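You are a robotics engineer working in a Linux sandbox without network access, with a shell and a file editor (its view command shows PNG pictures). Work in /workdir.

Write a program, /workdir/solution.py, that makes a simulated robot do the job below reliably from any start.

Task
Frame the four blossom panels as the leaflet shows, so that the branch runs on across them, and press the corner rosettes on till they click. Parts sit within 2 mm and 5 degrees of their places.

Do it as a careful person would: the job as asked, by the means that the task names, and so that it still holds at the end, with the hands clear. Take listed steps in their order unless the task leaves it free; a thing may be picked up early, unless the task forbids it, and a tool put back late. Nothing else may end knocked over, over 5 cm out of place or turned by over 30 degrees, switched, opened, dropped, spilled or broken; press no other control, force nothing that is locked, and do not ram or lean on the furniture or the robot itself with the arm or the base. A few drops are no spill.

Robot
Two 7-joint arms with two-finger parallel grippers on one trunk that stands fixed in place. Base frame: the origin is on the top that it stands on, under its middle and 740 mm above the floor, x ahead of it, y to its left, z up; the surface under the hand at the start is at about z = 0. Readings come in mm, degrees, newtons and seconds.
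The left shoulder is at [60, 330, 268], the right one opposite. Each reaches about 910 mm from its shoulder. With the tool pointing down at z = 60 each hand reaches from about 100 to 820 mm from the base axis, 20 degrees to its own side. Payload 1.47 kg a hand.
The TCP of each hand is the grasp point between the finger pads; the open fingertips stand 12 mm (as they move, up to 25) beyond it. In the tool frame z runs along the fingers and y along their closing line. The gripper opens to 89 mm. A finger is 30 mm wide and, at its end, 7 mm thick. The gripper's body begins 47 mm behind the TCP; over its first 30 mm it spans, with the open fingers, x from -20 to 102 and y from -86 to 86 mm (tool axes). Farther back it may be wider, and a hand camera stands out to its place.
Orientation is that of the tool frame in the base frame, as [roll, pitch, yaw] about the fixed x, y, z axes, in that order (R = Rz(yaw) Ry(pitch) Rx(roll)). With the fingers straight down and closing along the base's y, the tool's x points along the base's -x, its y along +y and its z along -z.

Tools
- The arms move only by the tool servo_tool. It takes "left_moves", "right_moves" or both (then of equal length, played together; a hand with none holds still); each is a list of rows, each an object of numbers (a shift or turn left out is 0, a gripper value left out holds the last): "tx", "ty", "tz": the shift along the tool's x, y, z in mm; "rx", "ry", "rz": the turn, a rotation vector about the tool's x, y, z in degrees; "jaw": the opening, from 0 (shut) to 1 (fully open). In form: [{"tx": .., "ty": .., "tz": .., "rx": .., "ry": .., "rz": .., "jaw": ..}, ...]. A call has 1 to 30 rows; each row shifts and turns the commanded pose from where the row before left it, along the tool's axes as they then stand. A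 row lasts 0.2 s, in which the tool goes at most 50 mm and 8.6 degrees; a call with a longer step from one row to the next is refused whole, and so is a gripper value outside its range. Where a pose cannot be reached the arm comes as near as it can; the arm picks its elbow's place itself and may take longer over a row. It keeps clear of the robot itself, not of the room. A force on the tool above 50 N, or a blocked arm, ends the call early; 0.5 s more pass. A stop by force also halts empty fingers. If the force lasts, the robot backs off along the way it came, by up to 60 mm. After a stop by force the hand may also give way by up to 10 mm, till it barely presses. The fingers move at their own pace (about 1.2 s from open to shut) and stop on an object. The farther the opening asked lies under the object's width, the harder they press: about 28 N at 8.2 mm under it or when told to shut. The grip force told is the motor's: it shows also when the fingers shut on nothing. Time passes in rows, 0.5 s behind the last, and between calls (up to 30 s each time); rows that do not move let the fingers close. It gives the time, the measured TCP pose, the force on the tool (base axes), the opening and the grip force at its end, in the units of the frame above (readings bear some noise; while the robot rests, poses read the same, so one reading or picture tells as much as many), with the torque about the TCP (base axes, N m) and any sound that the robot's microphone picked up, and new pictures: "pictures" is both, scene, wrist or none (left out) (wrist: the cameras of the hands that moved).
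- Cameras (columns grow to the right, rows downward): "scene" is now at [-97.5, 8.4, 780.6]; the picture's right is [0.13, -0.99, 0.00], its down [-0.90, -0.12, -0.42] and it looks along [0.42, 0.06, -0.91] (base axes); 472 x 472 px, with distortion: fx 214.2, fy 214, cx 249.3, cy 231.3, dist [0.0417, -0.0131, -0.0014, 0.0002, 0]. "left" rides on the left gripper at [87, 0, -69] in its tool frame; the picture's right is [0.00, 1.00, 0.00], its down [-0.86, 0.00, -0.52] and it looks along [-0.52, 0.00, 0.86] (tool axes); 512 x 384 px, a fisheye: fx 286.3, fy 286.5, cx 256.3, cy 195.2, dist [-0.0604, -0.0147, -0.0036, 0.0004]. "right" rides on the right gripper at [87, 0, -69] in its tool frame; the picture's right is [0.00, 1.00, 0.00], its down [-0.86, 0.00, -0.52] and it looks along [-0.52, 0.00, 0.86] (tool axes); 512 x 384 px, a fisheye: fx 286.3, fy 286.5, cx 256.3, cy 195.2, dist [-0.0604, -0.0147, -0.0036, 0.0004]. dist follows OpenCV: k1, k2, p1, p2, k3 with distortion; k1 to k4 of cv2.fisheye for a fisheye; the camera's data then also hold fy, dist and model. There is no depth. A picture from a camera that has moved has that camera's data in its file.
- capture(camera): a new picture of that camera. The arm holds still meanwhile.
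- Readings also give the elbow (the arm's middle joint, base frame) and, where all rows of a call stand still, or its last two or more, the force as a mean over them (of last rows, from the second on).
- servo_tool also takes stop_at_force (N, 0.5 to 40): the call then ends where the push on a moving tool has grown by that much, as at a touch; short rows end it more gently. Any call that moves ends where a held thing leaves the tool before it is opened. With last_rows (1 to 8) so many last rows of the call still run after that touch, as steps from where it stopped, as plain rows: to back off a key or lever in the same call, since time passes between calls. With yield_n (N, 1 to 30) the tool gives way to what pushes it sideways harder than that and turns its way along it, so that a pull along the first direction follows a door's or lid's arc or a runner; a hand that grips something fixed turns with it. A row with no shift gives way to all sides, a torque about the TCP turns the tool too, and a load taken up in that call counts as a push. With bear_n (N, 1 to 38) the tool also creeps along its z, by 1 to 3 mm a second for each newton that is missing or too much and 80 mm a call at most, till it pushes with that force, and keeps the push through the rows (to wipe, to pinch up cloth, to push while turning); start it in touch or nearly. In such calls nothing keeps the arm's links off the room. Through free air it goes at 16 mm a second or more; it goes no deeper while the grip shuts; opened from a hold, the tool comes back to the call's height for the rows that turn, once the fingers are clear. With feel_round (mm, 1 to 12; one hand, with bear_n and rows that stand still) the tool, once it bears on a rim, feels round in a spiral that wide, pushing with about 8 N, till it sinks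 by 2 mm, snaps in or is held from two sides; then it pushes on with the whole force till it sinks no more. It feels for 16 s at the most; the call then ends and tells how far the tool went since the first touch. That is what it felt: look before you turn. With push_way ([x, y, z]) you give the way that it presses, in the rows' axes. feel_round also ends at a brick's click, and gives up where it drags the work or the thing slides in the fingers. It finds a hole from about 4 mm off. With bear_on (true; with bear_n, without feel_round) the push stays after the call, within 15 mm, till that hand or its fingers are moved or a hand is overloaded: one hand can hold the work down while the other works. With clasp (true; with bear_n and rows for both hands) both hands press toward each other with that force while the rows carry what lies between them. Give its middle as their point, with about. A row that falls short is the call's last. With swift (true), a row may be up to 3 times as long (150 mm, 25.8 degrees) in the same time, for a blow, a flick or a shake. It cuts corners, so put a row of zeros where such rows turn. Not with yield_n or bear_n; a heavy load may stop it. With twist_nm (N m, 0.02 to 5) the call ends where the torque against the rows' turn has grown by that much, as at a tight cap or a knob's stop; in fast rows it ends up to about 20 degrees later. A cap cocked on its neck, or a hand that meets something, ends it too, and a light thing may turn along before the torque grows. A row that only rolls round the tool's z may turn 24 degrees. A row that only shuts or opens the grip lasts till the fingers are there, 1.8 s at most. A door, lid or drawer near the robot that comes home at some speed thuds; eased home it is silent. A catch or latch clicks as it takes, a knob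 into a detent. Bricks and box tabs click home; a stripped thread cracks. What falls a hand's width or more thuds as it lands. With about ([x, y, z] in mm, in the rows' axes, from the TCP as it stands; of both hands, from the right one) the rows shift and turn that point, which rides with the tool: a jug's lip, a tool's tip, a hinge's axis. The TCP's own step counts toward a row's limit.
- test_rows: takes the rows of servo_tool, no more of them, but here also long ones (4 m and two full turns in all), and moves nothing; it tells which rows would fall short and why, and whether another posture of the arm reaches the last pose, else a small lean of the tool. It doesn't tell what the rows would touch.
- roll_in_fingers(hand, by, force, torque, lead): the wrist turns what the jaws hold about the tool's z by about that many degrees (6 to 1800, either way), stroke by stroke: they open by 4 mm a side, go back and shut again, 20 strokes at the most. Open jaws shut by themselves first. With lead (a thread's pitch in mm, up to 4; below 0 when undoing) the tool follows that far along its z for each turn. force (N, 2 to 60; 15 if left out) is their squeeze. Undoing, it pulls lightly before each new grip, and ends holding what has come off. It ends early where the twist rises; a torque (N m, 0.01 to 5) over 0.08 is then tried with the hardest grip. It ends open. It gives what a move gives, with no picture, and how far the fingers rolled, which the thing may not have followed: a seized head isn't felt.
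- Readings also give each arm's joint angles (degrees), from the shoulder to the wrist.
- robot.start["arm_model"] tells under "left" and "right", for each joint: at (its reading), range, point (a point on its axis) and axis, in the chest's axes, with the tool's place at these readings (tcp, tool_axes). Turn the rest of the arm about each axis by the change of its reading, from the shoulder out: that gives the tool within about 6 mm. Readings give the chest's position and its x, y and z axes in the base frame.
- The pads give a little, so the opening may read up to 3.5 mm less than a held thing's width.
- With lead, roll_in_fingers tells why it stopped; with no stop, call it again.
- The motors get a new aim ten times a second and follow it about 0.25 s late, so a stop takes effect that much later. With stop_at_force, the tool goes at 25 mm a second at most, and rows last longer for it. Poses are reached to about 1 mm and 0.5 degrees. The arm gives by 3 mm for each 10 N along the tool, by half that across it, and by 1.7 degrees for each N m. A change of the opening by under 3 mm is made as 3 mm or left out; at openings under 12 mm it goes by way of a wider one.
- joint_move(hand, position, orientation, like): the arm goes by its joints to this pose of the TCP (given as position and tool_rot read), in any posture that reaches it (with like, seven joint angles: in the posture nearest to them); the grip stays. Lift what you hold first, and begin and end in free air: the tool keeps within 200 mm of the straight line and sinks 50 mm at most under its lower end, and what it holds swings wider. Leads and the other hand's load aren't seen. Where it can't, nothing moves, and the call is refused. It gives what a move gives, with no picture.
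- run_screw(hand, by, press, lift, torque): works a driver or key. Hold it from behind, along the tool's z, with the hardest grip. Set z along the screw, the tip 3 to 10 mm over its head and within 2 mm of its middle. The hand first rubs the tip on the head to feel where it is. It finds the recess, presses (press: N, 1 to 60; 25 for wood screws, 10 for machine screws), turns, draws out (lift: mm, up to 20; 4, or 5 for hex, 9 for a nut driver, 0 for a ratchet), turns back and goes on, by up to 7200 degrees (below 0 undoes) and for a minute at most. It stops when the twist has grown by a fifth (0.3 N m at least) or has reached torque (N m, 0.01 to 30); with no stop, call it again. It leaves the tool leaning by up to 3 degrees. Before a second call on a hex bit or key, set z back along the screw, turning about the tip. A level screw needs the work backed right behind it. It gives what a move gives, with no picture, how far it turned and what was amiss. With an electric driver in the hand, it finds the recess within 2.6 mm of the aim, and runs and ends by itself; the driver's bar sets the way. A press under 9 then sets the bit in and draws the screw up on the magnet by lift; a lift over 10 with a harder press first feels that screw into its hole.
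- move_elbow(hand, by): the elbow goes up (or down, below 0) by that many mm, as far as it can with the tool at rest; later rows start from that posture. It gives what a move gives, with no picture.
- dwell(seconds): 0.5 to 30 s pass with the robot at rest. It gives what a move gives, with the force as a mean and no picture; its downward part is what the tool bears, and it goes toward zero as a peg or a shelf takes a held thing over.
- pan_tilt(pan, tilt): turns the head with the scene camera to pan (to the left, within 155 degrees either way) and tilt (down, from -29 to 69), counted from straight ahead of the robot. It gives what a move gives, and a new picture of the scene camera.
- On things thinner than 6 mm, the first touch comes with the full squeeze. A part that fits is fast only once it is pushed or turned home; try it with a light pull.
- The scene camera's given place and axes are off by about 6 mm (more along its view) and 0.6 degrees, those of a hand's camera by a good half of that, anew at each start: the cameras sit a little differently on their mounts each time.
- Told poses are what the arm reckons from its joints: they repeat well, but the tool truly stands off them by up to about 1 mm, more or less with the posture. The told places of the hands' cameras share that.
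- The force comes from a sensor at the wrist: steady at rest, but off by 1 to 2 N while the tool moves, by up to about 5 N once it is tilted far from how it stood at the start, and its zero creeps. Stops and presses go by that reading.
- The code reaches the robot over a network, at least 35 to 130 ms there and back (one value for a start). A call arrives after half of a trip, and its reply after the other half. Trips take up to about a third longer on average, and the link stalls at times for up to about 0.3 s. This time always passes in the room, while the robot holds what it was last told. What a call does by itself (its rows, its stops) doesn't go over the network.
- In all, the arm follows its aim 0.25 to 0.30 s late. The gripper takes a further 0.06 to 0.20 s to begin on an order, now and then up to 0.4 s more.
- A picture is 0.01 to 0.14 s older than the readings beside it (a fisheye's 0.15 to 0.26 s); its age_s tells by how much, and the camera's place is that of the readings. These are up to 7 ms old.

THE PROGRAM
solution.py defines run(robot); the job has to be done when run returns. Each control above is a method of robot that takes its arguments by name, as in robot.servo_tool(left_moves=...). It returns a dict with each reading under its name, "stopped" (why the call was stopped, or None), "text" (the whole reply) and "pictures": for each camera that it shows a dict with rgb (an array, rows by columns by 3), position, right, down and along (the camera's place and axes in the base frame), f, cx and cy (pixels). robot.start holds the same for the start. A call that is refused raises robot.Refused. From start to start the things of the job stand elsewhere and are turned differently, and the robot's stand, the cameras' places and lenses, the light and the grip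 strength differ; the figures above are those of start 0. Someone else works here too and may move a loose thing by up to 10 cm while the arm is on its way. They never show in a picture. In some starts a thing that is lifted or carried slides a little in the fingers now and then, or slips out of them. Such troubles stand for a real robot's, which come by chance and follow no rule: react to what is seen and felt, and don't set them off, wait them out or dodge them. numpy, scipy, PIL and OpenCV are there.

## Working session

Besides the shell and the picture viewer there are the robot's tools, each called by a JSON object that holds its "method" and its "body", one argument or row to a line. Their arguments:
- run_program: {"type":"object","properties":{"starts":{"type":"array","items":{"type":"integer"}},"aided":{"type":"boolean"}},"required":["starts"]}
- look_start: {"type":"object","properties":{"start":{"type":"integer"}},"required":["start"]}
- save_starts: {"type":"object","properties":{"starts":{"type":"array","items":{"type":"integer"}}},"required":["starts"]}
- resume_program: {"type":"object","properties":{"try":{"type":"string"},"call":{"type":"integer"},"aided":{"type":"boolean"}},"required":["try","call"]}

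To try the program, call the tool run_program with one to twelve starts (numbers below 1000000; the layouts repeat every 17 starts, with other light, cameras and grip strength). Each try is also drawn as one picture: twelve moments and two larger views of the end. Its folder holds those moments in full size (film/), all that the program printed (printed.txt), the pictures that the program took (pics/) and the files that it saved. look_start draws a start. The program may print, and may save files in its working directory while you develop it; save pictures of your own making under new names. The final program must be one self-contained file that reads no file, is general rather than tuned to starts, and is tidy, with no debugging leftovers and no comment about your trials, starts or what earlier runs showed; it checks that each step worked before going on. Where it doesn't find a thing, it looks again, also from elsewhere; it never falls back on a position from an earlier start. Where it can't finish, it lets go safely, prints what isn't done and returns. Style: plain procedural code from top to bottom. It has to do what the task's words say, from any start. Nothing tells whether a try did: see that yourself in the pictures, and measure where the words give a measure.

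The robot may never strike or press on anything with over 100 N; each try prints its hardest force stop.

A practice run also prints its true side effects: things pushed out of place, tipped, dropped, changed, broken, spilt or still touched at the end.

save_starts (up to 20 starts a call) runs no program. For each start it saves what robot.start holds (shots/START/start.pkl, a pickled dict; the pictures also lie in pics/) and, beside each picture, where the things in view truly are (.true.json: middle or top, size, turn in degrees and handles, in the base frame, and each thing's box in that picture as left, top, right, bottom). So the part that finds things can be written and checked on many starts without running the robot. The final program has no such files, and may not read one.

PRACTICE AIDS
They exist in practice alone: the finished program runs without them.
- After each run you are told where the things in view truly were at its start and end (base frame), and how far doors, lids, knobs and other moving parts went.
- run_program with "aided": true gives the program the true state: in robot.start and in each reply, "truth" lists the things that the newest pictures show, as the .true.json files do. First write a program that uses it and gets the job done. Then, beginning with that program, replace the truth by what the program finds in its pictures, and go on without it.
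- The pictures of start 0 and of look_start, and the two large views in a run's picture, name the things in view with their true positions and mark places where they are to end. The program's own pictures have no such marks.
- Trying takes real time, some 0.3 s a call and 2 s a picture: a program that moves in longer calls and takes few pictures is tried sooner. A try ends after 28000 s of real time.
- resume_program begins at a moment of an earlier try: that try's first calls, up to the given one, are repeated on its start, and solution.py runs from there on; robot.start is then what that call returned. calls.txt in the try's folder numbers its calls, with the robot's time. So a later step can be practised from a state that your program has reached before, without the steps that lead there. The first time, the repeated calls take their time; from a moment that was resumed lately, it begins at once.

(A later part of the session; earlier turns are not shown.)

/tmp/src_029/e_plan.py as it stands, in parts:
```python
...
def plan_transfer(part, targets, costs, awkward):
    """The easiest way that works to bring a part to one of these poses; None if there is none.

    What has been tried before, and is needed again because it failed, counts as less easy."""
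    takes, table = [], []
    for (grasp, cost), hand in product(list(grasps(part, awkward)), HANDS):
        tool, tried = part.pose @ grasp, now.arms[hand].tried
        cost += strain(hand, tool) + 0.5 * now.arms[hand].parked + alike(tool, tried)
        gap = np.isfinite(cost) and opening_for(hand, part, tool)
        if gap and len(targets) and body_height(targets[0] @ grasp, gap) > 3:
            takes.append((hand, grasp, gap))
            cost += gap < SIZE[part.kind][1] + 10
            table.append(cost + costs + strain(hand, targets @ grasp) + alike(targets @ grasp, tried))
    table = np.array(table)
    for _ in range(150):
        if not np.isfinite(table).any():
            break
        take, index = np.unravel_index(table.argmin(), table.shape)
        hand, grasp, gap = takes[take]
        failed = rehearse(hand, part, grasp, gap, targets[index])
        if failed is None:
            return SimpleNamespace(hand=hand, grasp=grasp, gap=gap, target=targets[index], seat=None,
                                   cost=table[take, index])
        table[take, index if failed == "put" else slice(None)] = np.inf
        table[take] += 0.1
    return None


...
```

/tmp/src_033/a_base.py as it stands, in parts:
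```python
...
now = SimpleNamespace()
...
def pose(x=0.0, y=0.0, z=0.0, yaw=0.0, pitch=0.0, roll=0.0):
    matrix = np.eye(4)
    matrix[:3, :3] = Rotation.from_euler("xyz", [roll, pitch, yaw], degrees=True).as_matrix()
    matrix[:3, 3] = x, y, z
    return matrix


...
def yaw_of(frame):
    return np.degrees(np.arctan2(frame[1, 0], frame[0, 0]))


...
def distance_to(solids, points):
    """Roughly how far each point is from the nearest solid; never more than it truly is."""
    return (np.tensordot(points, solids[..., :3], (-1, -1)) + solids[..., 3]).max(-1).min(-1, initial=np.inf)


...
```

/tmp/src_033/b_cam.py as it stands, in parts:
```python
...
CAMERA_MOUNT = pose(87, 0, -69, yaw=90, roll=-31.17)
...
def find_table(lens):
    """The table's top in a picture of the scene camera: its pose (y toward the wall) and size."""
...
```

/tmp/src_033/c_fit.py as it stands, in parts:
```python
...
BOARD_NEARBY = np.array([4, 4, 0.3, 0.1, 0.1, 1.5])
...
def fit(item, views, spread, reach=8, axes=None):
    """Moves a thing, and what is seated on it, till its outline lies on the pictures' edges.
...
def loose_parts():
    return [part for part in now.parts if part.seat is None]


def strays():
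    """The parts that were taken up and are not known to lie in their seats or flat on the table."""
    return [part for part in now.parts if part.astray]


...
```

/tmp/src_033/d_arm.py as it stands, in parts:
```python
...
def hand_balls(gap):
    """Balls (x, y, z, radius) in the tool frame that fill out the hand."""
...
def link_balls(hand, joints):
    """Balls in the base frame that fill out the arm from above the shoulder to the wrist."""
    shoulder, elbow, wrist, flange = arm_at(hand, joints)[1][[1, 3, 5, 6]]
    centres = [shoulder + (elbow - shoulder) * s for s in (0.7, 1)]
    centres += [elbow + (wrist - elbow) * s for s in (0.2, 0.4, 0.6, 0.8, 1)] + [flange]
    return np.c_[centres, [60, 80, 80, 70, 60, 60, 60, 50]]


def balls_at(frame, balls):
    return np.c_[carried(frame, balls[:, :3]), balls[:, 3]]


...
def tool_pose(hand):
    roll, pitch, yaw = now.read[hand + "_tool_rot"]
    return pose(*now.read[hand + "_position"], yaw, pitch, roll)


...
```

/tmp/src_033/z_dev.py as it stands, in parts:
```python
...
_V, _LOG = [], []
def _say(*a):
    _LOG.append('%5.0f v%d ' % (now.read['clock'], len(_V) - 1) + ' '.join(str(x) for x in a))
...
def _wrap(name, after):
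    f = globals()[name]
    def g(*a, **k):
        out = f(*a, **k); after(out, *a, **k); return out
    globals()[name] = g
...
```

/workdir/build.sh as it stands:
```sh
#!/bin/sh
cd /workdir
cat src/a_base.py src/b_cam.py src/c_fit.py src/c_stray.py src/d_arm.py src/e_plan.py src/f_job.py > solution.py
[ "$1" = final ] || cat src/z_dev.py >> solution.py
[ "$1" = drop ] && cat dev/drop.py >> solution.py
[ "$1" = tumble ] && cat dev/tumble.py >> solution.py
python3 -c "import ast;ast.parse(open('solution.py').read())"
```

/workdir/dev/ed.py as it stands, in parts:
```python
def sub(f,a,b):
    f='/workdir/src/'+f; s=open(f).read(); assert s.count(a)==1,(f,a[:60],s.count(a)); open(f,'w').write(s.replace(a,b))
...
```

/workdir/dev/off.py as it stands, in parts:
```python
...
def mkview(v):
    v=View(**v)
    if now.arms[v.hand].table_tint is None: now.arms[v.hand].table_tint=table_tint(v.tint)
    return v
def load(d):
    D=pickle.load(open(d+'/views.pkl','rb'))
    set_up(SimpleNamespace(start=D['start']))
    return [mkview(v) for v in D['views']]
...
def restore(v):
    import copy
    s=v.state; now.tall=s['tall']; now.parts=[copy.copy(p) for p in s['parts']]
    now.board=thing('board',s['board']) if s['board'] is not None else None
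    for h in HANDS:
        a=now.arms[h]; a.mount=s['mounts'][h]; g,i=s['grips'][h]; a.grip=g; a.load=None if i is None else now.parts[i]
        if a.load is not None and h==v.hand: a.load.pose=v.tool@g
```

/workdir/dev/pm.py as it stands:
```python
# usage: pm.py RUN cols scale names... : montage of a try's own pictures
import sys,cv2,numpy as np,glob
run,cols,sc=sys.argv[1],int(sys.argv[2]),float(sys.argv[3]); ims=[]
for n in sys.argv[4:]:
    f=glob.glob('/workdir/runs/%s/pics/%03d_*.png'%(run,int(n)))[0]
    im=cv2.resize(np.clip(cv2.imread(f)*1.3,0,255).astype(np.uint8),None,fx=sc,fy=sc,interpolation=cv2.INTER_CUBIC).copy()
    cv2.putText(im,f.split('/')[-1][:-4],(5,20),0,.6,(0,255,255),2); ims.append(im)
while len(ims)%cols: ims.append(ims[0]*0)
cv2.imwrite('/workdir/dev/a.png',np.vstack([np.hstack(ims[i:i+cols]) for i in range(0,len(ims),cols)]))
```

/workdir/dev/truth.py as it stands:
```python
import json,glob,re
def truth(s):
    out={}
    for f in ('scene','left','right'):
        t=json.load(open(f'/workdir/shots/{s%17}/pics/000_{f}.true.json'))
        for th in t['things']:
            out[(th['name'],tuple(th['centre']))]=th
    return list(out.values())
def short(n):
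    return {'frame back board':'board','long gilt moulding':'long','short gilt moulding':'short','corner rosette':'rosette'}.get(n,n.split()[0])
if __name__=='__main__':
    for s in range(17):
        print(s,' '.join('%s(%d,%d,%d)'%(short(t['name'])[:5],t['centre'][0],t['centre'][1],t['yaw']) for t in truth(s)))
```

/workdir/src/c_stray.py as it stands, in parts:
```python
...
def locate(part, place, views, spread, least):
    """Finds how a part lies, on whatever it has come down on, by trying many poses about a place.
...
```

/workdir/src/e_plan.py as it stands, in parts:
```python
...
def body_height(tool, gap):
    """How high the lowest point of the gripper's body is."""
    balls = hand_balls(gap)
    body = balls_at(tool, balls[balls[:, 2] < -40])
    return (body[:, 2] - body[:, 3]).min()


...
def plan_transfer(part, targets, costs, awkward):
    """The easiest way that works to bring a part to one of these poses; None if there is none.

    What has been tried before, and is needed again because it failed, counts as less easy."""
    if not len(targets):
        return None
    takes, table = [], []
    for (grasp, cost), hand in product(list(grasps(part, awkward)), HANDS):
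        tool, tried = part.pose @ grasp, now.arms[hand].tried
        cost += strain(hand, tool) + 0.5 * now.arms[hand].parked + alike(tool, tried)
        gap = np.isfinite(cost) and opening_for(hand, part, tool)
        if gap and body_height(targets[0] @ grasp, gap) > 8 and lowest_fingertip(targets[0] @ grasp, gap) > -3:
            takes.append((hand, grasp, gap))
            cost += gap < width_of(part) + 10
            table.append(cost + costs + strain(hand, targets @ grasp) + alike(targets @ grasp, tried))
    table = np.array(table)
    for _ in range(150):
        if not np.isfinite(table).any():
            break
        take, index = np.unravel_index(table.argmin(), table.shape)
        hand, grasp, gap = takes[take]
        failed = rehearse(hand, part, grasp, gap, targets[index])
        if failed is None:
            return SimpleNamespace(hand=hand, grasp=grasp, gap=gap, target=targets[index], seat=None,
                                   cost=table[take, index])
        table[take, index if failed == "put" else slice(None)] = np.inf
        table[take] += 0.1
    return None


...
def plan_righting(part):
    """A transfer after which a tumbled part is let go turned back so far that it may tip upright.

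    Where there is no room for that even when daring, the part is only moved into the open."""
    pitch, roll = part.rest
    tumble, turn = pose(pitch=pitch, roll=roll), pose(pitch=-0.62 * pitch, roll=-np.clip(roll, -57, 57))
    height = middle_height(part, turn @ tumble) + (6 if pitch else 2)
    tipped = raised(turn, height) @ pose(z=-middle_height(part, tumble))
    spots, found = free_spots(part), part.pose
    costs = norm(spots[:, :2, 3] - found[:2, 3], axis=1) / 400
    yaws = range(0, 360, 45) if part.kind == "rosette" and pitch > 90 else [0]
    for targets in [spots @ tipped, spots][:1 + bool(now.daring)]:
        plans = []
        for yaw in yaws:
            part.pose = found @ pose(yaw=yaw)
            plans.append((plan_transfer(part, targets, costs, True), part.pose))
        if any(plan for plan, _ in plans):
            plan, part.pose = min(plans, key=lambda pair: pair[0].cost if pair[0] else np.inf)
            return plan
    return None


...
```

```bash
cd /workdir && export PYTHONPATH=dev:$PYTHONPATH && python3 - <<'EOF'
from ed import *
sub('e_plan.py','body_height(targets[0] @ grasp, gap) > 8','body_height(targets[0] @ grasp, gap) > 3')
sub('e_plan.py','pose(pitch=-0.62 * pitch, roll=-np.clip(roll, -57, 57))','pose(pitch=-0.62 * pitch, roll=-min(0.56 * roll, 57))')
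EOF
./build.sh && cat > dev/t10.py <<'EOF'
from off import *
import json
def pic(run,n):
    f=glob.glob('runs/%s/pics/%03d_*.png'%(run,n))[0]; L=json.load(open(f[:-4]+'.json')); L['rgb']=cv2.imread(f)[...,::-1].copy()
    C=np.eye(4); C[:3]=np.transpose([L[k] for k in ('right','down','along','position')]); C[:3,:3]=Rotation.from_matrix(C[:3,:3]).as_matrix()
    return mkview(dict(hand=f.split('_')[-1][:-4],lens=L,tool=C@inv(CAMERA_MOUNT),gap=89))
if __name__=='__main__':
    V=load('runs/034_start7793'); v=[v for v in V if v.state['parts']][0]
    for group in ([126,129,134,145,148],[247,250,254,266,270,274],[337,341,345,351,355,359]):
        restore(v); p=[q for q in now.parts if q.name=='blue'][0]; p.astray=True
        views=[pic('033_start7793',n) for n in group]; t=time.time()
        ok=locate(p,pose(260,-440,0,-50),views,55,0.015)
        print(ok,p.rest,p.pose[:3,3],Rotation.from_matrix(p.pose[:3,:3]).as_euler('xyz',degrees=True),time.time()-t)
    V=load('runs/034_start219'); v=[v for v in V if v.state['board'] is not None and sum(p.seat is not None for p in v.state['parts'])==6][0]
    for group in ([347,350,355,366,370,374],[409,412,417,428,432,437],[526,530,534,544,548,552]):
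        restore(v); p=min([q for q in now.parts if q.name=='short'],key=lambda q:q.pose[1,3]); p.astray=True
        views=[pic('033_start219',n) for n in group]; t=time.time()
        fit(now.board,views,BOARD_NEARBY,12)
        ok=locate(p,pose(360,230,0,0),views,55,0.015)
        print(ok,p.rest,p.pose[:3,3],Rotation.from_matrix(p.pose[:3,:3]).as_euler('xyz',degrees=True),time.time()-t)
EOF
python3 dev/t10.py; python3 dev/pm.py 033_start7793 3 1.0 126 129 134 145 148 247
```

```text
0.22560055476768842 (0, -90) [ 273.45 -435.64    0.67] [  0.26  -0.13 -30.7 ] 13.911585092544556
0.25104844021894734 (0, -90) [ 274.09 -436.04    0.7 ] [  1.23   0.04 -31.54] 15.642075300216675
0.36145305512001563 (0, -90) [ 273.13 -435.53    0.92] [  0.85  -0.29 -30.54] 17.093600749969482
0.7167379447455936 (0, -90) [386.05 253.71   0.83] [ -0.5   -0.15 -11.72] 20.69971013069153
0.7826806222288506 (0, 90) [373.37 259.23   0.82] [ -0.49   0.19 179.75] 19.032066822052002
0.7707510824526047 (0, 90) [303.3  261.82   1.12] [ -2.53   0.16 179.98] 19.183143615722656
```

View /workdir/dev/a.png

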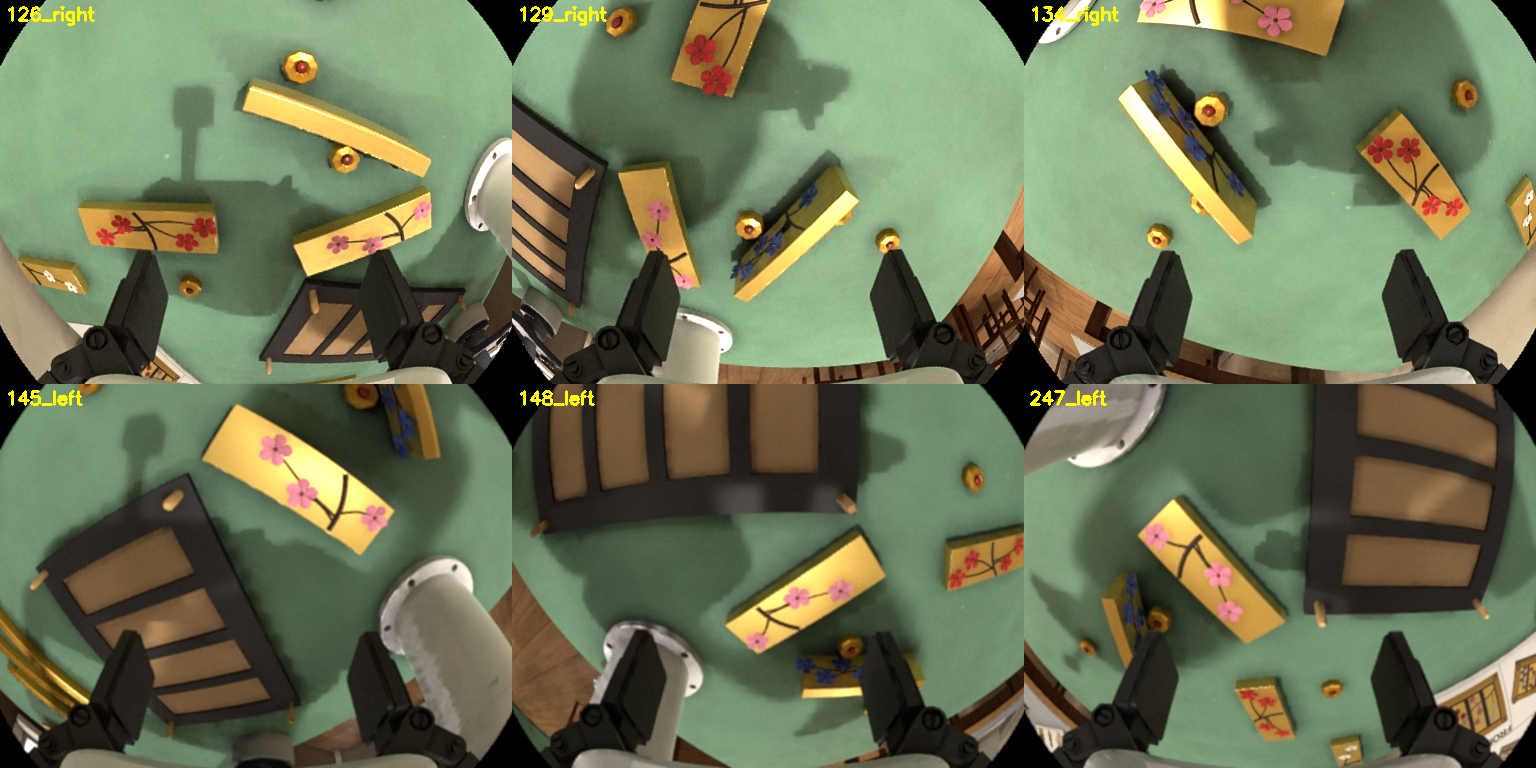

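```bash
cd /workdir && cat > dev/tumble.py <<'EOF'
_adv, _trials, _st = advance, [('short', 0), ('long', 0), ('panel', 0), ('short', 1), ('long', 1)], {'wrong': 0}
MOST_STEPS, MOST_TROUBLES = 44, 8
def advance(kind):
    if not strays():
        if not _trials:
            raise SystemError('enough')
        k, _st['wrong'] = _trials.pop(0)
        rs = sorted((p for p in loose_parts() if p.kind == k), key=lambda p: norm(p.pose[:2, 3] - (400, 0)))
        part = rs[0]
        part.rest, part.fallen, part.astray = (180, 0) if k == 'panel' else (0, 180), True, True
        _say('=== TUMBLE', k, _st['wrong'])
    elif _st['wrong']:
        part = strays()[0]
        if abs(part.rest[1]) == 90:
            _st['wrong'] = 0
            part.pose = part.pose @ pose(yaw=180); _say('=== WRONG WAY')
    _adv(strays()[0].kind)
_wrap('locate', lambda *a: _say('  truth tilts', [(t['name'][:5], t['centre'], t['tilt']) for v in _V[::-1][:3] for t in v['read'].get('truth', []) if t['tilt'] > 5][:1]))
EOF
./build.sh tumble
```

```text
(no output)
```

{"method": "run_program", "body": {
  "starts": [179,180,182,185],
  "aided": true
}}

```text
start 179: the program ran to its end; ended at 759 s after 472 calls; force stops 0; side effects: none; picture: runs/035_start179/film.png
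truly, at the start (base frame, mm): frame back board middle [336.0, 272.0, 20.0], turned 91.0 degrees; white blossom panel middle [551.0, -98.0, 9.0], turned -61.0 degrees; pink blossom panel middle [266.0, -17.0, 9.0], turned 64.0 degrees; red blossom panel middle [509.0, 30.0, 9.0], turned 85.0 degrees; blue blossom panel middle [372.0, -170.0, 9.0], turned -32.0 degrees; long gilt moulding middle [309.0, 457.0, 10.0], turned 2.0 degrees; short gilt moulding middle [306.0, 582.0, 10.0], turned 1.0 degrees; long gilt moulding middle [312.0, 515.0, 10.0], turned 1.0 degrees; short gilt moulding middle [274.0, 703.0, 10.0], turned -134.0 degrees; corner rosette middle [89.0, -96.0, 8.0], turned -76.0 degrees; corner rosette middle [239.0, -124.0, 8.0], turned 40.0 degrees; corner rosette middle [267.0, -181.0, 8.0], turned -14.0 degrees; corner rosette middle [141.0, -190.0, 8.0], turned -42.0 degrees; leaflet middle [612.0, 323.0, 133.0], turned -92.0 degrees
truly, at the end (base frame, mm): frame back board middle [336.0, 272.0, 20.0], turned 91.0 degrees; white blossom panel middle [551.0, -98.0, 9.0], turned -61.0 degrees; pink blossom panel middle [266.0, -17.0, 9.0], turned 64.0 degrees; red blossom panel middle [473.0, 692.0, 9.0], turned 90.0 degrees; blue blossom panel middle [372.0, -170.0, 9.0], turned -32.0 degrees; long gilt moulding middle [42.0, 624.0, 10.0], turned -89.0 degrees; short gilt moulding middle [321.0, 578.0, 10.0], turned -3.0 degrees; long gilt moulding middle [312.0, 515.0, 10.0], turned 1.0 degrees; short gilt moulding middle [274.0, 703.0, 10.0], turned -134.0 degrees; corner rosette middle [89.0, -96.0, 8.0], turned -76.0 degrees; corner rosette middle [239.0, -124.0, 8.0], turned 40.0 degrees; corner rosette middle [267.0, -181.0, 8.0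], turned -14.0 degrees; corner rosette middle [141.0, -190.0, 8.0], turned -42.0 degrees
Trouble: stopped in row 4 (left hand): the held thing left the tool; the commanded pose is now the measured one
Trouble: no short found that a hand can take
Trouble: no long found that a hand can take
Traceback (most recent call last):
  File "solution.py", line 1817, in run
    try: _run(robot)
         ~~~~^^^^^^^
  File "solution.py", line 1746, in run
    advance(unfinished()[0])
    ~~~~~~~^^^^^^^^^^^^^^^^^
  File "solution.py", line 1827, in advance
    raise SystemError('enough')
SystemError: enough

  759 v78 END cpu 117 {'panel': 0, 'long': 0, 'short': 0, 'rosette': 0}

start 180: the program ran to its end; ended at 1094 s after 597 calls; force stops 1, the hardest at 50 N; side effects: none; picture: runs/035_start180/film.png
truly, at the start (base frame, mm): frame back board middle [449.0, 140.0, 20.0], turned -140.0 degrees; white blossom panel middle [203.0, -307.0, 9.0], turned -62.0 degrees; pink blossom panel middle [256.0, -100.0, 9.0], turned -42.0 degrees; red blossom panel middle [438.0, -137.0, 9.0], turned -144.0 degrees; blue blossom panel middle [240.0, 326.0, 9.0], turned 162.0 degrees; long gilt moulding middle [556.0, 303.0, 10.0], turned -49.0 degrees; short gilt moulding middle [726.0, 483.0, 10.0], turned 153.0 degrees; long gilt moulding middle [598.0, 355.0, 10.0], turned -42.0 degrees; short gilt moulding middle [647.0, 436.0, 10.0], turned -54.0 degrees; corner rosette middle [195.0, 193.0, 8.0], turned 139.0 degrees; corner rosette middle [193.0, -53.0, 8.0], turned -13.0 degrees; corner rosette middle [139.0, 72.0, 8.0], turned 21.0 degrees; corner rosette middle [432.0, -234.0, 8.0], turned 90.0 degrees; leaflet middle [705.0, 54.0, 133.0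], turned -131.0 degrees
truly, at the end (base frame, mm): frame back board middle [449.0, 140.0, 20.0], turned -140.0 degrees; white blossom panel middle [203.0, -307.0, 9.0], turned -62.0 degrees; pink blossom panel middle [256.0, -100.0, 9.0], turned -42.0 degrees; red blossom panel middle [438.0, -137.0, 9.0], turned -144.0 degrees; blue blossom panel middle [240.0, 326.0, 9.0], turned 162.0 degrees; long gilt moulding middle [556.0, 303.0, 10.0], turned -49.0 degrees; short gilt moulding middle [740.0, 467.0, 10.0], turned 135.0 degrees; long gilt moulding middle [598.0, 355.0, 10.0], turned -42.0 degrees; short gilt moulding middle [502.0, 611.0, 10.0], turned 45.0 degrees; corner rosette middle [195.0, 193.0, 8.0], turned 139.0 degrees; corner rosette middle [193.0, -53.0, 8.0], turned -13.0 degrees; corner rosette middle [139.0, 72.0, 8.0], turned 21.0 degrees; corner rosette middle [432.0, -234.0, 8.0], turned 90.0 degrees
Trouble: no long found that a hand can take
Trouble: no panel found that a hand can take
Trouble: stopped in row 3 (right hand): the force on the tool passed its limit at 50 N (the readings are from after the stop); the commanded pose is now the measured one
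Trouble: the fingers met something above the short
Trouble: no long found that a hand can take
Traceback (most recent call last):
  File "solution.py", line 1817, in run
    try: _run(robot)
         ~~~~^^^^^^^
  File "solution.py", line 1746, in run
    advance(unfinished()[0])
    ~~~~~~~^^^^^^^^^^^^^^^^^
  File "solution.py", line 1827, in advance
    raise SystemError('enough')
SystemError: enough

 1094 v102 END cpu 188 {'panel': 0, 'long': 0, 'short': 0, 'rosette': 0}

start 182: the program ran to its end; ended at 957 s after 551 calls; force stops 0; side effects: none; picture: runs/035_start182/film.png
truly, at the start (base frame, mm): frame back board middle [266.0, 99.0, 20.0], turned 32.0 degrees; white blossom panel middle [597.0, -146.0, 9.0], turned 119.0 degrees; pink blossom panel middle [333.0, -168.0, 9.0], turned -139.0 degrees; red blossom panel middle [541.0, -361.0, 9.0], turned 13.0 degrees; blue blossom panel middle [284.0, -416.0, 9.0], turned 108.0 degrees; long gilt moulding middle [391.0, 296.0, 10.0], turned 3.0 degrees; short gilt moulding middle [357.0, 429.0, 10.0], turned -3.0 degrees; long gilt moulding middle [395.0, 365.0, 10.0], turned 5.0 degrees; short gilt moulding middle [394.0, 571.0, 10.0], turned -108.0 degrees; corner rosette middle [532.0, -32.0, 8.0], turned 167.0 degrees; corner rosette middle [174.0, -169.0, 8.0], turned 6.0 degrees; corner rosette middle [365.0, -322.0, 8.0], turned -50.0 degrees; corner rosette middle [287.0, -289.0, 8.0], turned -18.0 degrees; leaflet middle [661.0, 148.0, 133.0], turned -90.0 degrees
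truly, at the end (base frame, mm): frame back board middle [266.0, 99.0, 20.0], turned 32.0 degrees; white blossom panel middle [597.0, -146.0, 9.0], turned 119.0 degrees; pink blossom panel middle [437.0, -203.0, 9.0], turned -120.0 degrees; red blossom panel middle [541.0, -361.0, 9.0], turned 13.0 degrees; blue blossom panel middle [284.0, -416.0, 9.0], turned 108.0 degrees; long gilt moulding middle [391.0, 296.0, 10.0], turned 3.0 degrees; short gilt moulding middle [209.0, 511.0, 10.0], turned 32.0 degrees; long gilt moulding middle [395.0, 365.0, 10.0], turned 5.0 degrees; short gilt moulding middle [394.0, 571.0, 10.0], turned -108.0 degrees; corner rosette middle [532.0, -32.0, 8.0], turned 167.0 degrees; corner rosette middle [174.0, -169.0, 8.0], turned 6.0 degrees; corner rosette middle [365.0, -322.0, 8.0], turned -50.0 degrees; corner rosette middle [287.0, -289.0, 8.0], turned -18.0 degrees
Trouble: the fingers met something above the short
Trouble: no long found that a hand can take
Trouble: no long found that a hand can take
Traceback (most recent call last):
  File "solution.py", line 1817, in run
    try: _run(robot)
         ~~~~^^^^^^^
  File "solution.py", line 1746, in run
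    advance(unfinished()[0])
    ~~~~~~~^^^^^^^^^^^^^^^^^
  File "solution.py", line 1827, in advance
    raise SystemError('enough')
SystemError: enough

  957 v98 END cpu 147 {'panel': 0, 'long': 0, 'short': 0, 'rosette': 0}

start 185: the program ran to its end; ended at 788 s after 445 calls; force stops 0; side effects: none; picture: runs/035_start185/film.png
truly, at the start (base frame, mm): frame back board middle [341.0, -5.0, 20.0], turned 95.0 degrees; white blossom panel middle [531.0, -380.0, 9.0], turned -176.0 degrees; pink blossom panel middle [391.0, -473.0, 9.0], turned 73.0 degrees; red blossom panel middle [502.0, -66.0, 9.0], turned 9.0 degrees; blue blossom panel middle [353.0, -299.0, 9.0], turned -63.0 degrees; long gilt moulding middle [351.0, 207.0, 10.0], turned 3.0 degrees; short gilt moulding middle [397.0, 327.0, 10.0], turned 0.0 degrees; long gilt moulding middle [400.0, 274.0, 10.0], turned 0.0 degrees; short gilt moulding middle [366.0, 390.0, 10.0], turned 178.0 degrees; corner rosette middle [232.0, -442.0, 8.0], turned 106.0 degrees; corner rosette middle [129.0, -18.0, 8.0], turned 51.0 degrees; corner rosette middle [529.0, -233.0, 8.0], turned -69.0 degrees; corner rosette middle [478.0, -194.0, 8.0], turned -89.0 degrees; leaflet middle [667.0, 84.0, 133.0], turned -91.0 degrees
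truly, at the end (base frame, mm): frame back board middle [341.0, -5.0, 20.0], turned 95.0 degrees; white blossom panel middle [531.0, -380.0, 9.0], turned -176.0 degrees; pink blossom panel middle [391.0, -473.0, 9.0], turned 73.0 degrees; red blossom panel middle [502.0, -66.0, 9.0], turned 9.0 degrees; blue blossom panel middle [353.0, -299.0, 9.0], turned -63.0 degrees; long gilt moulding middle [351.0, 207.0, 10.0], turned 3.0 degrees; short gilt moulding middle [397.0, 327.0, 10.0], turned 0.0 degrees; long gilt moulding middle [400.0, 274.0, 10.0], turned 0.0 degrees; short gilt moulding middle [366.0, 390.0, 10.0], turned 178.0 degrees; corner rosette middle [232.0, -442.0, 8.0], turned 106.0 degrees; corner rosette middle [129.0, -18.0, 8.0], turned 51.0 degrees; corner rosette middle [529.0, -233.0, 8.0], turned -69.0 degrees; corner rosette middle [478.0, -194.0, 8.0], turned -89.0 degrees
Trouble: no short found that a hand can take
Trouble: no long found that a hand can take
Trouble: no panel found that a hand can take
Trouble: no short found that a hand can take
Trouble: no long found that a hand can take
Traceback (most recent call last):
  File "solution.py", line 1817, in run
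    try: _run(robot)
         ~~~~^^^^^^^
  File "solution.py", line 1746, in run
    advance(unfinished()[0])
    ~~~~~~~^^^^^^^^^^^^^^^^^
  File "solution.py", line 1827, in advance
    raise SystemError('enough')
SystemError: enough

  788 v95 END cpu 134 {'panel': 0, 'long': 0, 'short': 0, 'rosette': 0}
```

```bash
cd /workdir; for s in 179 180 182 185; do echo "## $s"; grep -E "===|STRAY|LOCATE|TROUBLE|truth tilts|!!|lower 27" runs/035_start$s/log.txt | cut -c1-210 | sed 's/\.0,/,/g;s/\.0\]/]/g'; done
```

```text
## 179
  118 v14 === TUMBLE short 0
  118 v14 STRAY PLAN short (2.6, 'left', 'gap', 39, 'grasp', [14, 0, 36], 'pick', [363, 44, 36, -44, 0, 0], 'put', [568, 43, 32, -13, 0, -57])
  148 v14   !! left stopped in row 4 (left hand): the held thing left the tool; the commanded pose is now the measured one None [365.5, 622.3, 105.7] 11
  148 v14 TROUBLE stopped in row 4 (left hand): the held thing left the tool; the commanded pose is now the measured one
  201 v20 LOCATE short 0.66 (0, 0) [322.3, 578, 1.1] [-0, -0.4, -3.8] 6
  201 v20   truth tilts []
  261 v28 === TUMBLE long 0
  261 v28 STRAY PLAN long (3.2, 'left', 'gap', 39, 'grasp', [57, 0, 36], 'pick', [333, 23, 36, -20, -0, -0], 'put', [238, 86, 32, -177, 0, -57])
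  299 v28   lower 27.0 True [75, 568.3, 31] F [0.5, 0, 0.1] 
  331 v31 LOCATE long 1.16 (0, 0) [43.1, 625.2, 0.7] [0.3, 0.1, -89.3] 3
  331 v31   truth tilts []
  383 v39 === TUMBLE panel 0
  393 v39 STRAY PLAN red None
  393 v39 STRAY PLAN red (2.2, 'left', 'gap', 61, 'grasp', [40, -0, 30], 'pick', [506, -36, 30, 31, -0, -0], 'put', [521, 44, 30, -45, 0, -0])
  435 v39   lower 27.0 False [434.1, 692.6, 30.6] F [-2.1, -1.8, 5.8] 
  486 v45 LOCATE red 0.25 (0, 0) [474.2, 692, 0.8] [-0.8, 0.1, 179.3] 6
  486 v45   truth tilts []
  542 v53 === TUMBLE short 1
  542 v53 STRAY PLAN short None
  542 v53 STRAY PLAN short None
  542 v53 TROUBLE no short found that a hand can take
  581 v57 LOCATE short 0.99 (0, 0) [319.8, 577.6, 0.6] [-0.1, 0.1, 176.7] 4
  581 v57   truth tilts []
  647 v65 === TUMBLE long 1
  647 v65 STRAY PLAN long None
  647 v65 STRAY PLAN long None
  647 v65 TROUBLE no long found that a hand can take
  690 v69 LOCATE long 1.21 (0, 0) [311.4, 515.6, 0.7] [-0.5, -0, -179.5] 4
  690 v69   truth tilts []
## 180
  105 v13 === TUMBLE short 0
  112 v13 STRAY PLAN short (2.4, 'left', 'gap', 39, 'grasp', [14, 0, 36], 'pick', [603, 9, 36, -63, 0, 0], 'put', [532, 36, 32, 9, 0, -57])
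  148 v13   lower 27.0 False [489.3, 644.9, 31.2] F [0.8, -0.2, 3.9] 
  196 v19 LOCATE short 0.38 (0, 90) [489, 626.3, 0.9] [-0.4, -0.2, -133.1] 6
  196 v19   truth tilts [('short', [489, 626, 12], 90)]
  219 v19 STRAY PLAN short (1.4, 'left', 'gap', 35, 'grasp', [-14, -0, 38], 'pick', [535, 35, 39, 12, 0, 0], 'put', [540, 32, 34, 14, 0, 50])
  246 v19   lower 27.0 False [518.9, 615, 32] F [0.2, 0.3, 2.7] 
  295 v25 LOCATE short 0.65 (0, 0) [500.9, 610.3, 0.7] [-0.2, -0.1, -134.8] 6
  295 v25   truth tilts []
  354 v33 === TUMBLE long 0
  354 v33 STRAY PLAN long None
  354 v33 STRAY PLAN long None
  354 v33 TROUBLE no long found that a hand can take
  409 v39 LOCATE long 0.91 (0, 0) [555.4, 304.2, 0.8] [1.1, -0, -49.1] 6
  409 v39   truth tilts []
  465 v46 === TUMBLE panel 0
  465 v46 STRAY PLAN red None
  465 v46 STRAY PLAN red None
  465 v46 TROUBLE no panel found that a hand can take
  534 v52 LOCATE red 0.52 (0, 0) [438.7, -136.2, 0.8] [0.7, 0, -53.9] 6
  534 v52   truth tilts []
  591 v60 === TUMBLE short 1
  591 v60 STRAY PLAN short (3.2, 'left', 'gap', 39, 'grasp', [-14, -0, 36], 'pick', [672, 14, 36, 140, -0, -0], 'put', [669, 12, 32, -57, -0, 57])
  636 v60   lower 27.0 False [714.7, 471.3, 32.1] F [-0.1, -1.3, 5.4] 
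  672 v63   !! right stopped in row 3 (right hand): the force on the tool passed its limit at 50 N (the readings are from after the stop); the commanded pose is now the measured one None [337.3, -378.3, 331.9] 
  672 v63 TROUBLE stopped in row 3 (right hand): the force on the tool passed its limit at 50 N (the readings are from after the stop); the commanded pose is now the measured one
  724 v69 LOCATE short 0.52 (0, 90) [714.8, 494.1, 0.8] [-1.5, -0.1, -47.1] 6
  724 v69   truth tilts [('short', [715, 494, 12], 90)]
  724 v69 === WRONG WAY
  724 v69 STRAY PLAN short (1.8, 'left', 'gap', 35, 'grasp', [-14, -0, 38], 'pick', [683, 13, 39, -60, -0, -1], 'put', [641, 11, 34, -55, 0, 50])
  760 v69 TROUBLE the fingers met something above the short
  802 v75 LOCATE short 0.44 (0, 90) [757.8, 465.3, 0.7] [0.3, 0.1, -47.7] 6
  802 v75   truth tilts [('short', [757, 466, 12], 90)]
  827 v75 STRAY PLAN short (3, 'left', 'gap', 35, 'grasp', [-14, -0, 38], 'pick', [703, 12, 39, 120, -0, -0], 'put', [690, 10, 34, -54, 0, 50])
  863 v75   lower 27.0 False [740.1, 448.3, 32.2] F [0.6, -0.5, 3.3] 
  914 v81 LOCATE short 0.59 (0, 0) [740.4, 466.6, 0.7] [0.1, 0.2, 135.4] 6
  914 v81   truth tilts []
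  973 v88 === TUMBLE long 1
  973 v88 STRAY PLAN long None
  973 v88 STRAY PLAN long None
  973 v88 TROUBLE no long found that a hand can take
 1028 v94 LOCATE long 0.88 (0, 0) [557, 301.8, 0.8] [-0.3, -0.1, 131.3] 6
 1028 v94   truth tilts []
## 182
  118 v15 === TUMBLE short 0
  118 v15 STRAY PLAN short (2.1, 'left', 'gap', 39, 'grasp', [14, 0, 36], 'pick', [326, 17, 36, -21, 0, -0], 'put', [261, 57, 32, -26, 0, -57])
  142 v15 TROUBLE the fingers met something above the short
  191 v21 LOCATE short 0.76 (0, 0) [432.9, 449.2, 0.6] [-0.2, 0, 176.6] 6
  191 v21   truth tilts []
  260 v31 === TUMBLE long 0
  260 v31 STRAY PLAN long None
  260 v31 STRAY PLAN long None
  260 v31 TROUBLE no long found that a hand can take
  316 v37 LOCATE long 1.1 (0, 0) [390.7, 296.7, 0.7] [-0.2, 0.1, 2.7] 6
  316 v37   truth tilts []
  390 v47 === TUMBLE panel 0
  402 v47 STRAY PLAN pink (9.4, 'right', 'gap', 61, 'grasp', [58, -0, 33], 'pick', [332, 21, 33, 110, -52, -0], 'put', [356, 22, 119, -51, 60, -0])
  437 v47   lower 27.0 False [390.6, -197.8, 117.2] F [0.3, 0.1, -0.6] 
  490 v53 LOCATE pink 0.92 (180, 0) [421.1, -189.3, 0.8] [0.1, 0.2, -67.3] 6
  490 v53   truth tilts [('pink ', [420, -189, 9], 180)]
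  518 v53 STRAY PLAN pink (9.3, 'right', 'gap', 61, 'grasp', [58, -0, 33], 'pick', [393, 13, 33, 100, -52, -0], 'put', [389, 20, 119, -49, 60, -0])
  555 v53   lower 27.0 False [425.7, -197, 117.3] F [0.3, 0.3, -0.4] 
  609 v59 LOCATE pink 0.57 (0, 0) [437.8, -203.3, 0.8] [-0.8, 0, -29.2] 6
  609 v59   truth tilts []
  680 v69 === TUMBLE short 1
  692 v69 STRAY PLAN short (3.6, 'left', 'gap', 39, 'grasp', [43, 0, 36], 'pick', [432, 16, 36, -19, 0, 0], 'put', [287, 54, 32, -24, 0, -57])
  722 v69   lower 27.0 True [228.8, 562.4, 30.9] F [0.2, 0.2, 0.9] 
  749 v72 LOCATE short 1.11 (0, 0) [209.1, 511.4, 0.7] [-0.4, 0.1, -148] 3
  749 v72   truth tilts []
  818 v82 === TUMBLE long 1
  818 v82 STRAY PLAN long None
  818 v82 STRAY PLAN long None
  818 v82 TROUBLE no long found that a hand can take
  880 v88 LOCATE long 1.14 (0, 0) [392.1, 296.4, 0.5] [0.1, 0, -177.7] 6
  880 v88   truth tilts []
## 185
  124 v15 === TUMBLE short 0
  132 v15 STRAY PLAN short None
  132 v15 STRAY PLAN short None
  132 v15 TROUBLE no short found that a hand can take
  184 v21 LOCATE short 1.17 (0, 0) [397.7, 327.4, 0.5] [-0.1, 0, 179.7] 6
  184 v21   truth tilts []
  257 v31 === TUMBLE long 0
  257 v31 STRAY PLAN long None
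  257 v31 STRAY PLAN long None
  257 v31 TROUBLE no long found that a hand can take
  319 v37 LOCATE long 1.19 (0, 0) [351.8, 206.8, 0.8] [-0.1, -0, -177.4] 6
  319 v37   truth tilts []
  394 v47 === TUMBLE panel 0
  394 v47 STRAY PLAN red None
  394 v47 STRAY PLAN red None
  394 v47 TROUBLE no panel found that a hand can take
  454 v53 LOCATE red 0.54 (0, 0) [501.8, -67.3, 1.4] [-0.3, -0.2, 99] 6
  454 v53   truth tilts []
  526 v63 === TUMBLE short 1
  526 v63 STRAY PLAN short None
  526 v63 STRAY PLAN short None
  526 v63 TROUBLE no short found that a hand can take
  584 v69 LOCATE short 1.17 (0, 0) [396.6, 327.2, 0.6] [0, 0.1, -180] 6
  584 v69   truth tilts []
  653 v79 === TUMBLE long 1
  653 v79 STRAY PLAN long None
  653 v79 STRAY PLAN long None
  653 v79 TROUBLE no long found that a hand can take
  714 v85 LOCATE long 1.19 (0, 0) [352.4, 207, 0.7] [0.7, 0, -177.6] 6
  714 v85   truth tilts []
```

```bash
cd /workdir && awk '$1>=630 && $1<=700' runs/035_start180/log.txt | cut -c1-330; awk '$2>=655 && $2<=690' runs/035_start180/calls.txt | tr '\n' ';'; ls runs/035_start180/film; grep -l "passed its limit\|was blocked" runs/0[23]*/log.txt runs/03*/printed.txt
```

```text
  636 v60   lower 27.0 False [714.7, 471.3, 32.1] F [-0.1, -1.3, 5.4] 
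  652 v60   elbow left -41 39 36 84 -24 65 -120 -> -16 34 1 85 -1 62 -133 [0.3, -0.1, -0.3, -0.1, 0.0, -0.0] 
  662 v62   elbow left 12 39 -36 84 24 65 72 -> -15 34 1 85 0 61 86 [-0.1, 0.1, -0.2, -0.1, 0.0, -0.1] 
  672 v63   !! right stopped in row 3 (right hand): the force on the tool passed its limit at 50 N (the readings are from after the stop); the commanded pose is now the measured one None [337.3, -378.3, 331.9] 30
  672 v63 TROUBLE stopped in row 3 (right hand): the force on the tool passed its limit at 50 N (the readings are from after the stop); the commanded pose is now the measured one
  685 v63   elbow right 16 45 51 83 -36 69 130 -> 51 34 0 85 0 62 110 [0.6, -0.0, -0.1, -0.1, 0.1, -0.1] 
  696 v65   elbow right 23 40 38 84 -26 65 -95 -> 52 34 0 85 0 61 -110 [-0.5, -0.1, -0.3, -0.1, -0.0, 0.0] 
  696 v66   no travel right [270.0, -70.0, 330.0, 0.0, 0.0, -0.0]
  696 v66   no travel right [260.0, -40.0, 330.0, 0.0, 0.0, -0.0]
  696 v66   no travel right [260.0, -15.0, 330.0, 0.0, 0.0, -0.0]
369 656.1 s servo_tool;370 656.9 s servo_tool;371 657.0 s test_rows;372 660.5 s servo_tool;373 662.0 s joint_move;374 662.9 s servo_tool;375 663.0 s test_rows;376 664.6 s servo_tool;377 669.6 s servo_tool;378 670.4 s servo_tool;379 670.5 s test_rows;380 671.7 s servo_tool;381 672.5 s servo_tool;382 672.6 s test_rows;383 680.1 s servo_tool;384 681.1 s servo_tool;385 682.7 s servo_tool;386 685.3 s joint_move;387 686.2 s servo_tool;388 686.3 s test_rows;389 689.7 s servo_tool;00_0s.png
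01_36s.png
02_73s.png
03_112s.png
04_168s.png
05_251s.png
06_330s.png
07_455s.png
08_631s.png
09_782s.png
10_933s.png
11_1094s.png
runs/022_start121/log.txt
runs/029_start150/log.txt
runs/035_start180/log.txt
runs/035_start180/printed.txt
```

View /workdir/runs/035_start180/film.png

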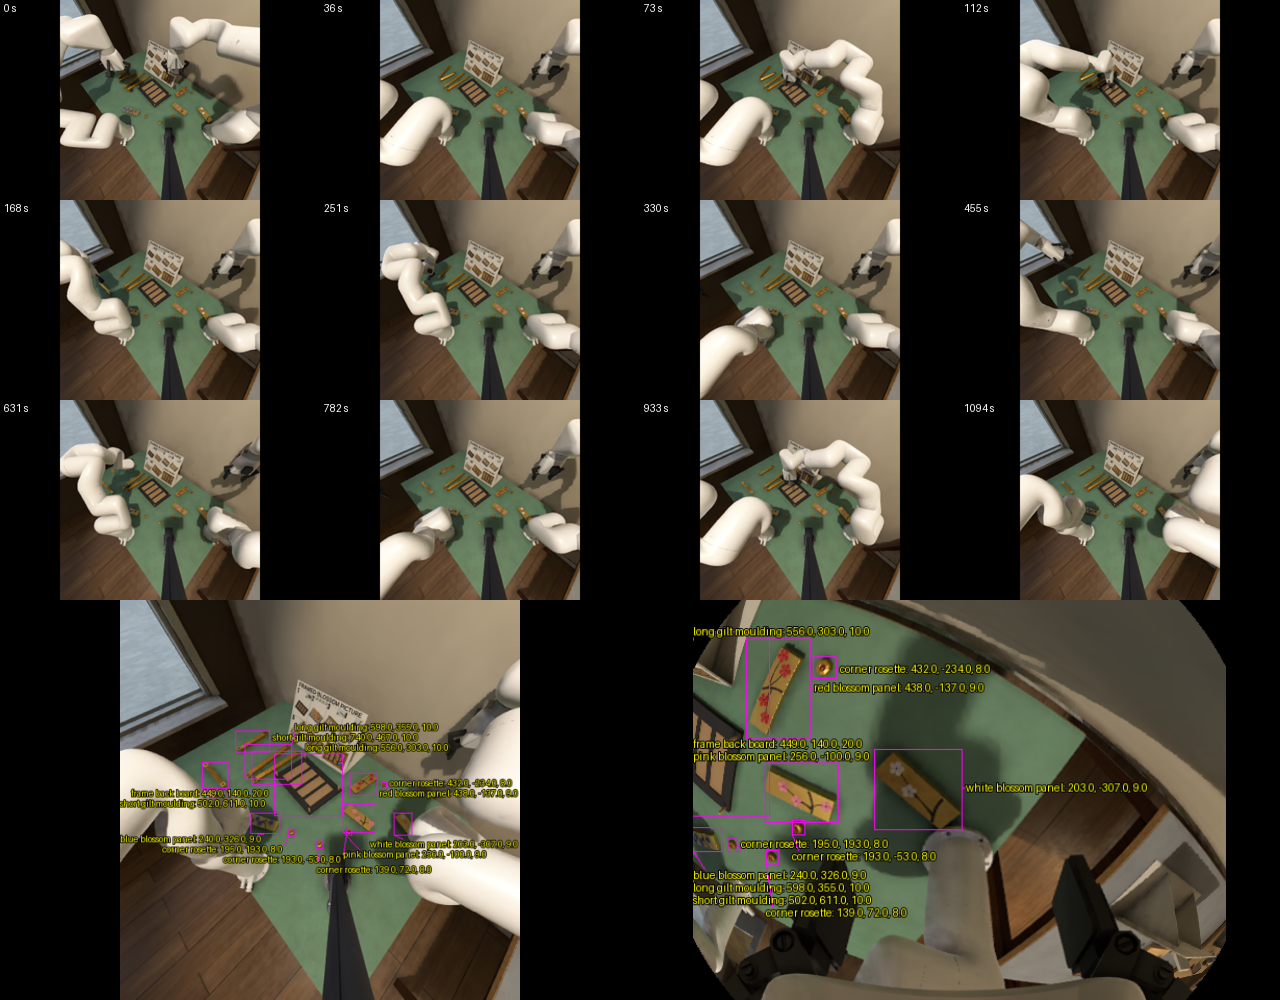

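```bash
cd /workdir && export PYTHONPATH=dev:$PYTHONPATH && cat > dev/t11.py <<'EOF'
from off import *
import os
rows={}
for d in sorted(glob.glob('runs/0[23]*_start*')):
    s=int(d.split('start')[1])
    if s%17 not in (10,14) or not os.path.exists(d+'/pics/000_scene.png'): continue
    import json
    L=json.load(open(d+'/pics/000_scene.json')); L['rgb']=cv2.imread(d+'/pics/000_scene.png')[...,::-1].copy()
    T,sz=find_table(L); n=T[:2,1]
    print(s%17,d,T[:2,3],round(yaw_of(T),1),np.round(sz),'wall dist from right foot %.0f'%((T[:2,3]+n*sz[1]/2-(60,-330))@n),'from (450,-400) %.0f'%((T[:2,3]+n*sz[1]/2-(450,-400))@n))
V=load('runs/035_start180'); v=V[63]; restore(v); r=v.read
print({k:r[k] for k in r if k.startswith('right')})
now.read=r
q=np.array(r['right_joint angles']); tool=tool_pose('right')
b=balls_at(tool,hand_balls(89)); print('hand',(distance_to(now.tall[:3],b[:,:3])-b[:,3]).round())
b=link_balls('right',q); print('links',(distance_to(now.tall[:3],b[:,:3])-b[:,3]).round())
print({k:V[64].read[k] for k in r if k.startswith('right')})
EOF
python3 dev/t11.py
```

```text
14 runs/021_start116 [406.55 182.27] -135.3 [1315.  824.] wall dist from right foot 292 from (450,-400) -32
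10 runs/026_start146 [409.19 175.14] -135.3 [1315.  824.] wall dist from right foot 299 from (450,-400) -25
14 runs/029_start150 [411.25 181.25] -135.0 [1326.  834.] wall dist from right foot 304 from (450,-400) -21
10 runs/031_start163 [417.5 170. ] -135.0 [1319.  824.] wall dist from right foot 311 from (450,-400) -14
14 runs/031_start167 [395.85 164.74] -134.4 [1288.  814.] wall dist from right foot 300 from (450,-400) -27
10 runs/032_start214 [390.  172.5] -135.0 [1298.  817.] wall dist from right foot 286 from (450,-400) -39
14 runs/033_start218 [380.89 165.65] -134.6 [1281.  813.] wall dist from right foot 287 from (450,-400) -40
10 runs/035_start180 [405.07 146.2 ] -134.5 [1311.  835.] wall dist from right foot 329 from (450,-400) 2
{'right_position': [311.5, -396.6, 330.6], 'right_tool_rot': [179.9, -0.2, -14.7], 'right_ft_force': [-0.1, 0.2, -0.7], 'right_mean force': [-0.12, 0.27, -0.63], 'right_wrist_torque': [-0.03, 0.01, 0.0], 'right_finger_gap': 88.8, 'right_grasp_force': 0.1, 'right_joint angles': [-30.2, -44.2, 10.0, 136.1, 6.9, 87.5, -8.6], 'right_elbow': [-79.8, -238.1, 514.0]}
hand [ 50.  56.  54.  -2.  25. 128. 113. 111. 116.  90. 104.  78.  80.  64.  61.  51.  73.  78.  52.]
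links [241. 211. 238. 275. 243. 179. 115.  54.]
{'right_position': [447.6, 153.9, 140.9], 'right_tool_rot': [179.8, 0.0, -58.6], 'right_ft_force': [0.5, -0.3, -0.6], 'right_mean force': [0.47, -0.27, -0.67], 'right_wrist_torque': [0.03, 0.08, -0.01], 'right_finger_gap': 88.8, 'right_grasp_force': 0.1, 'right_joint angles': [51.3, 33.8, -0.1, 84.6, 0.1, 61.8, 109.9], 'right_elbow': [189.0, -169.1, 481.9]}
```

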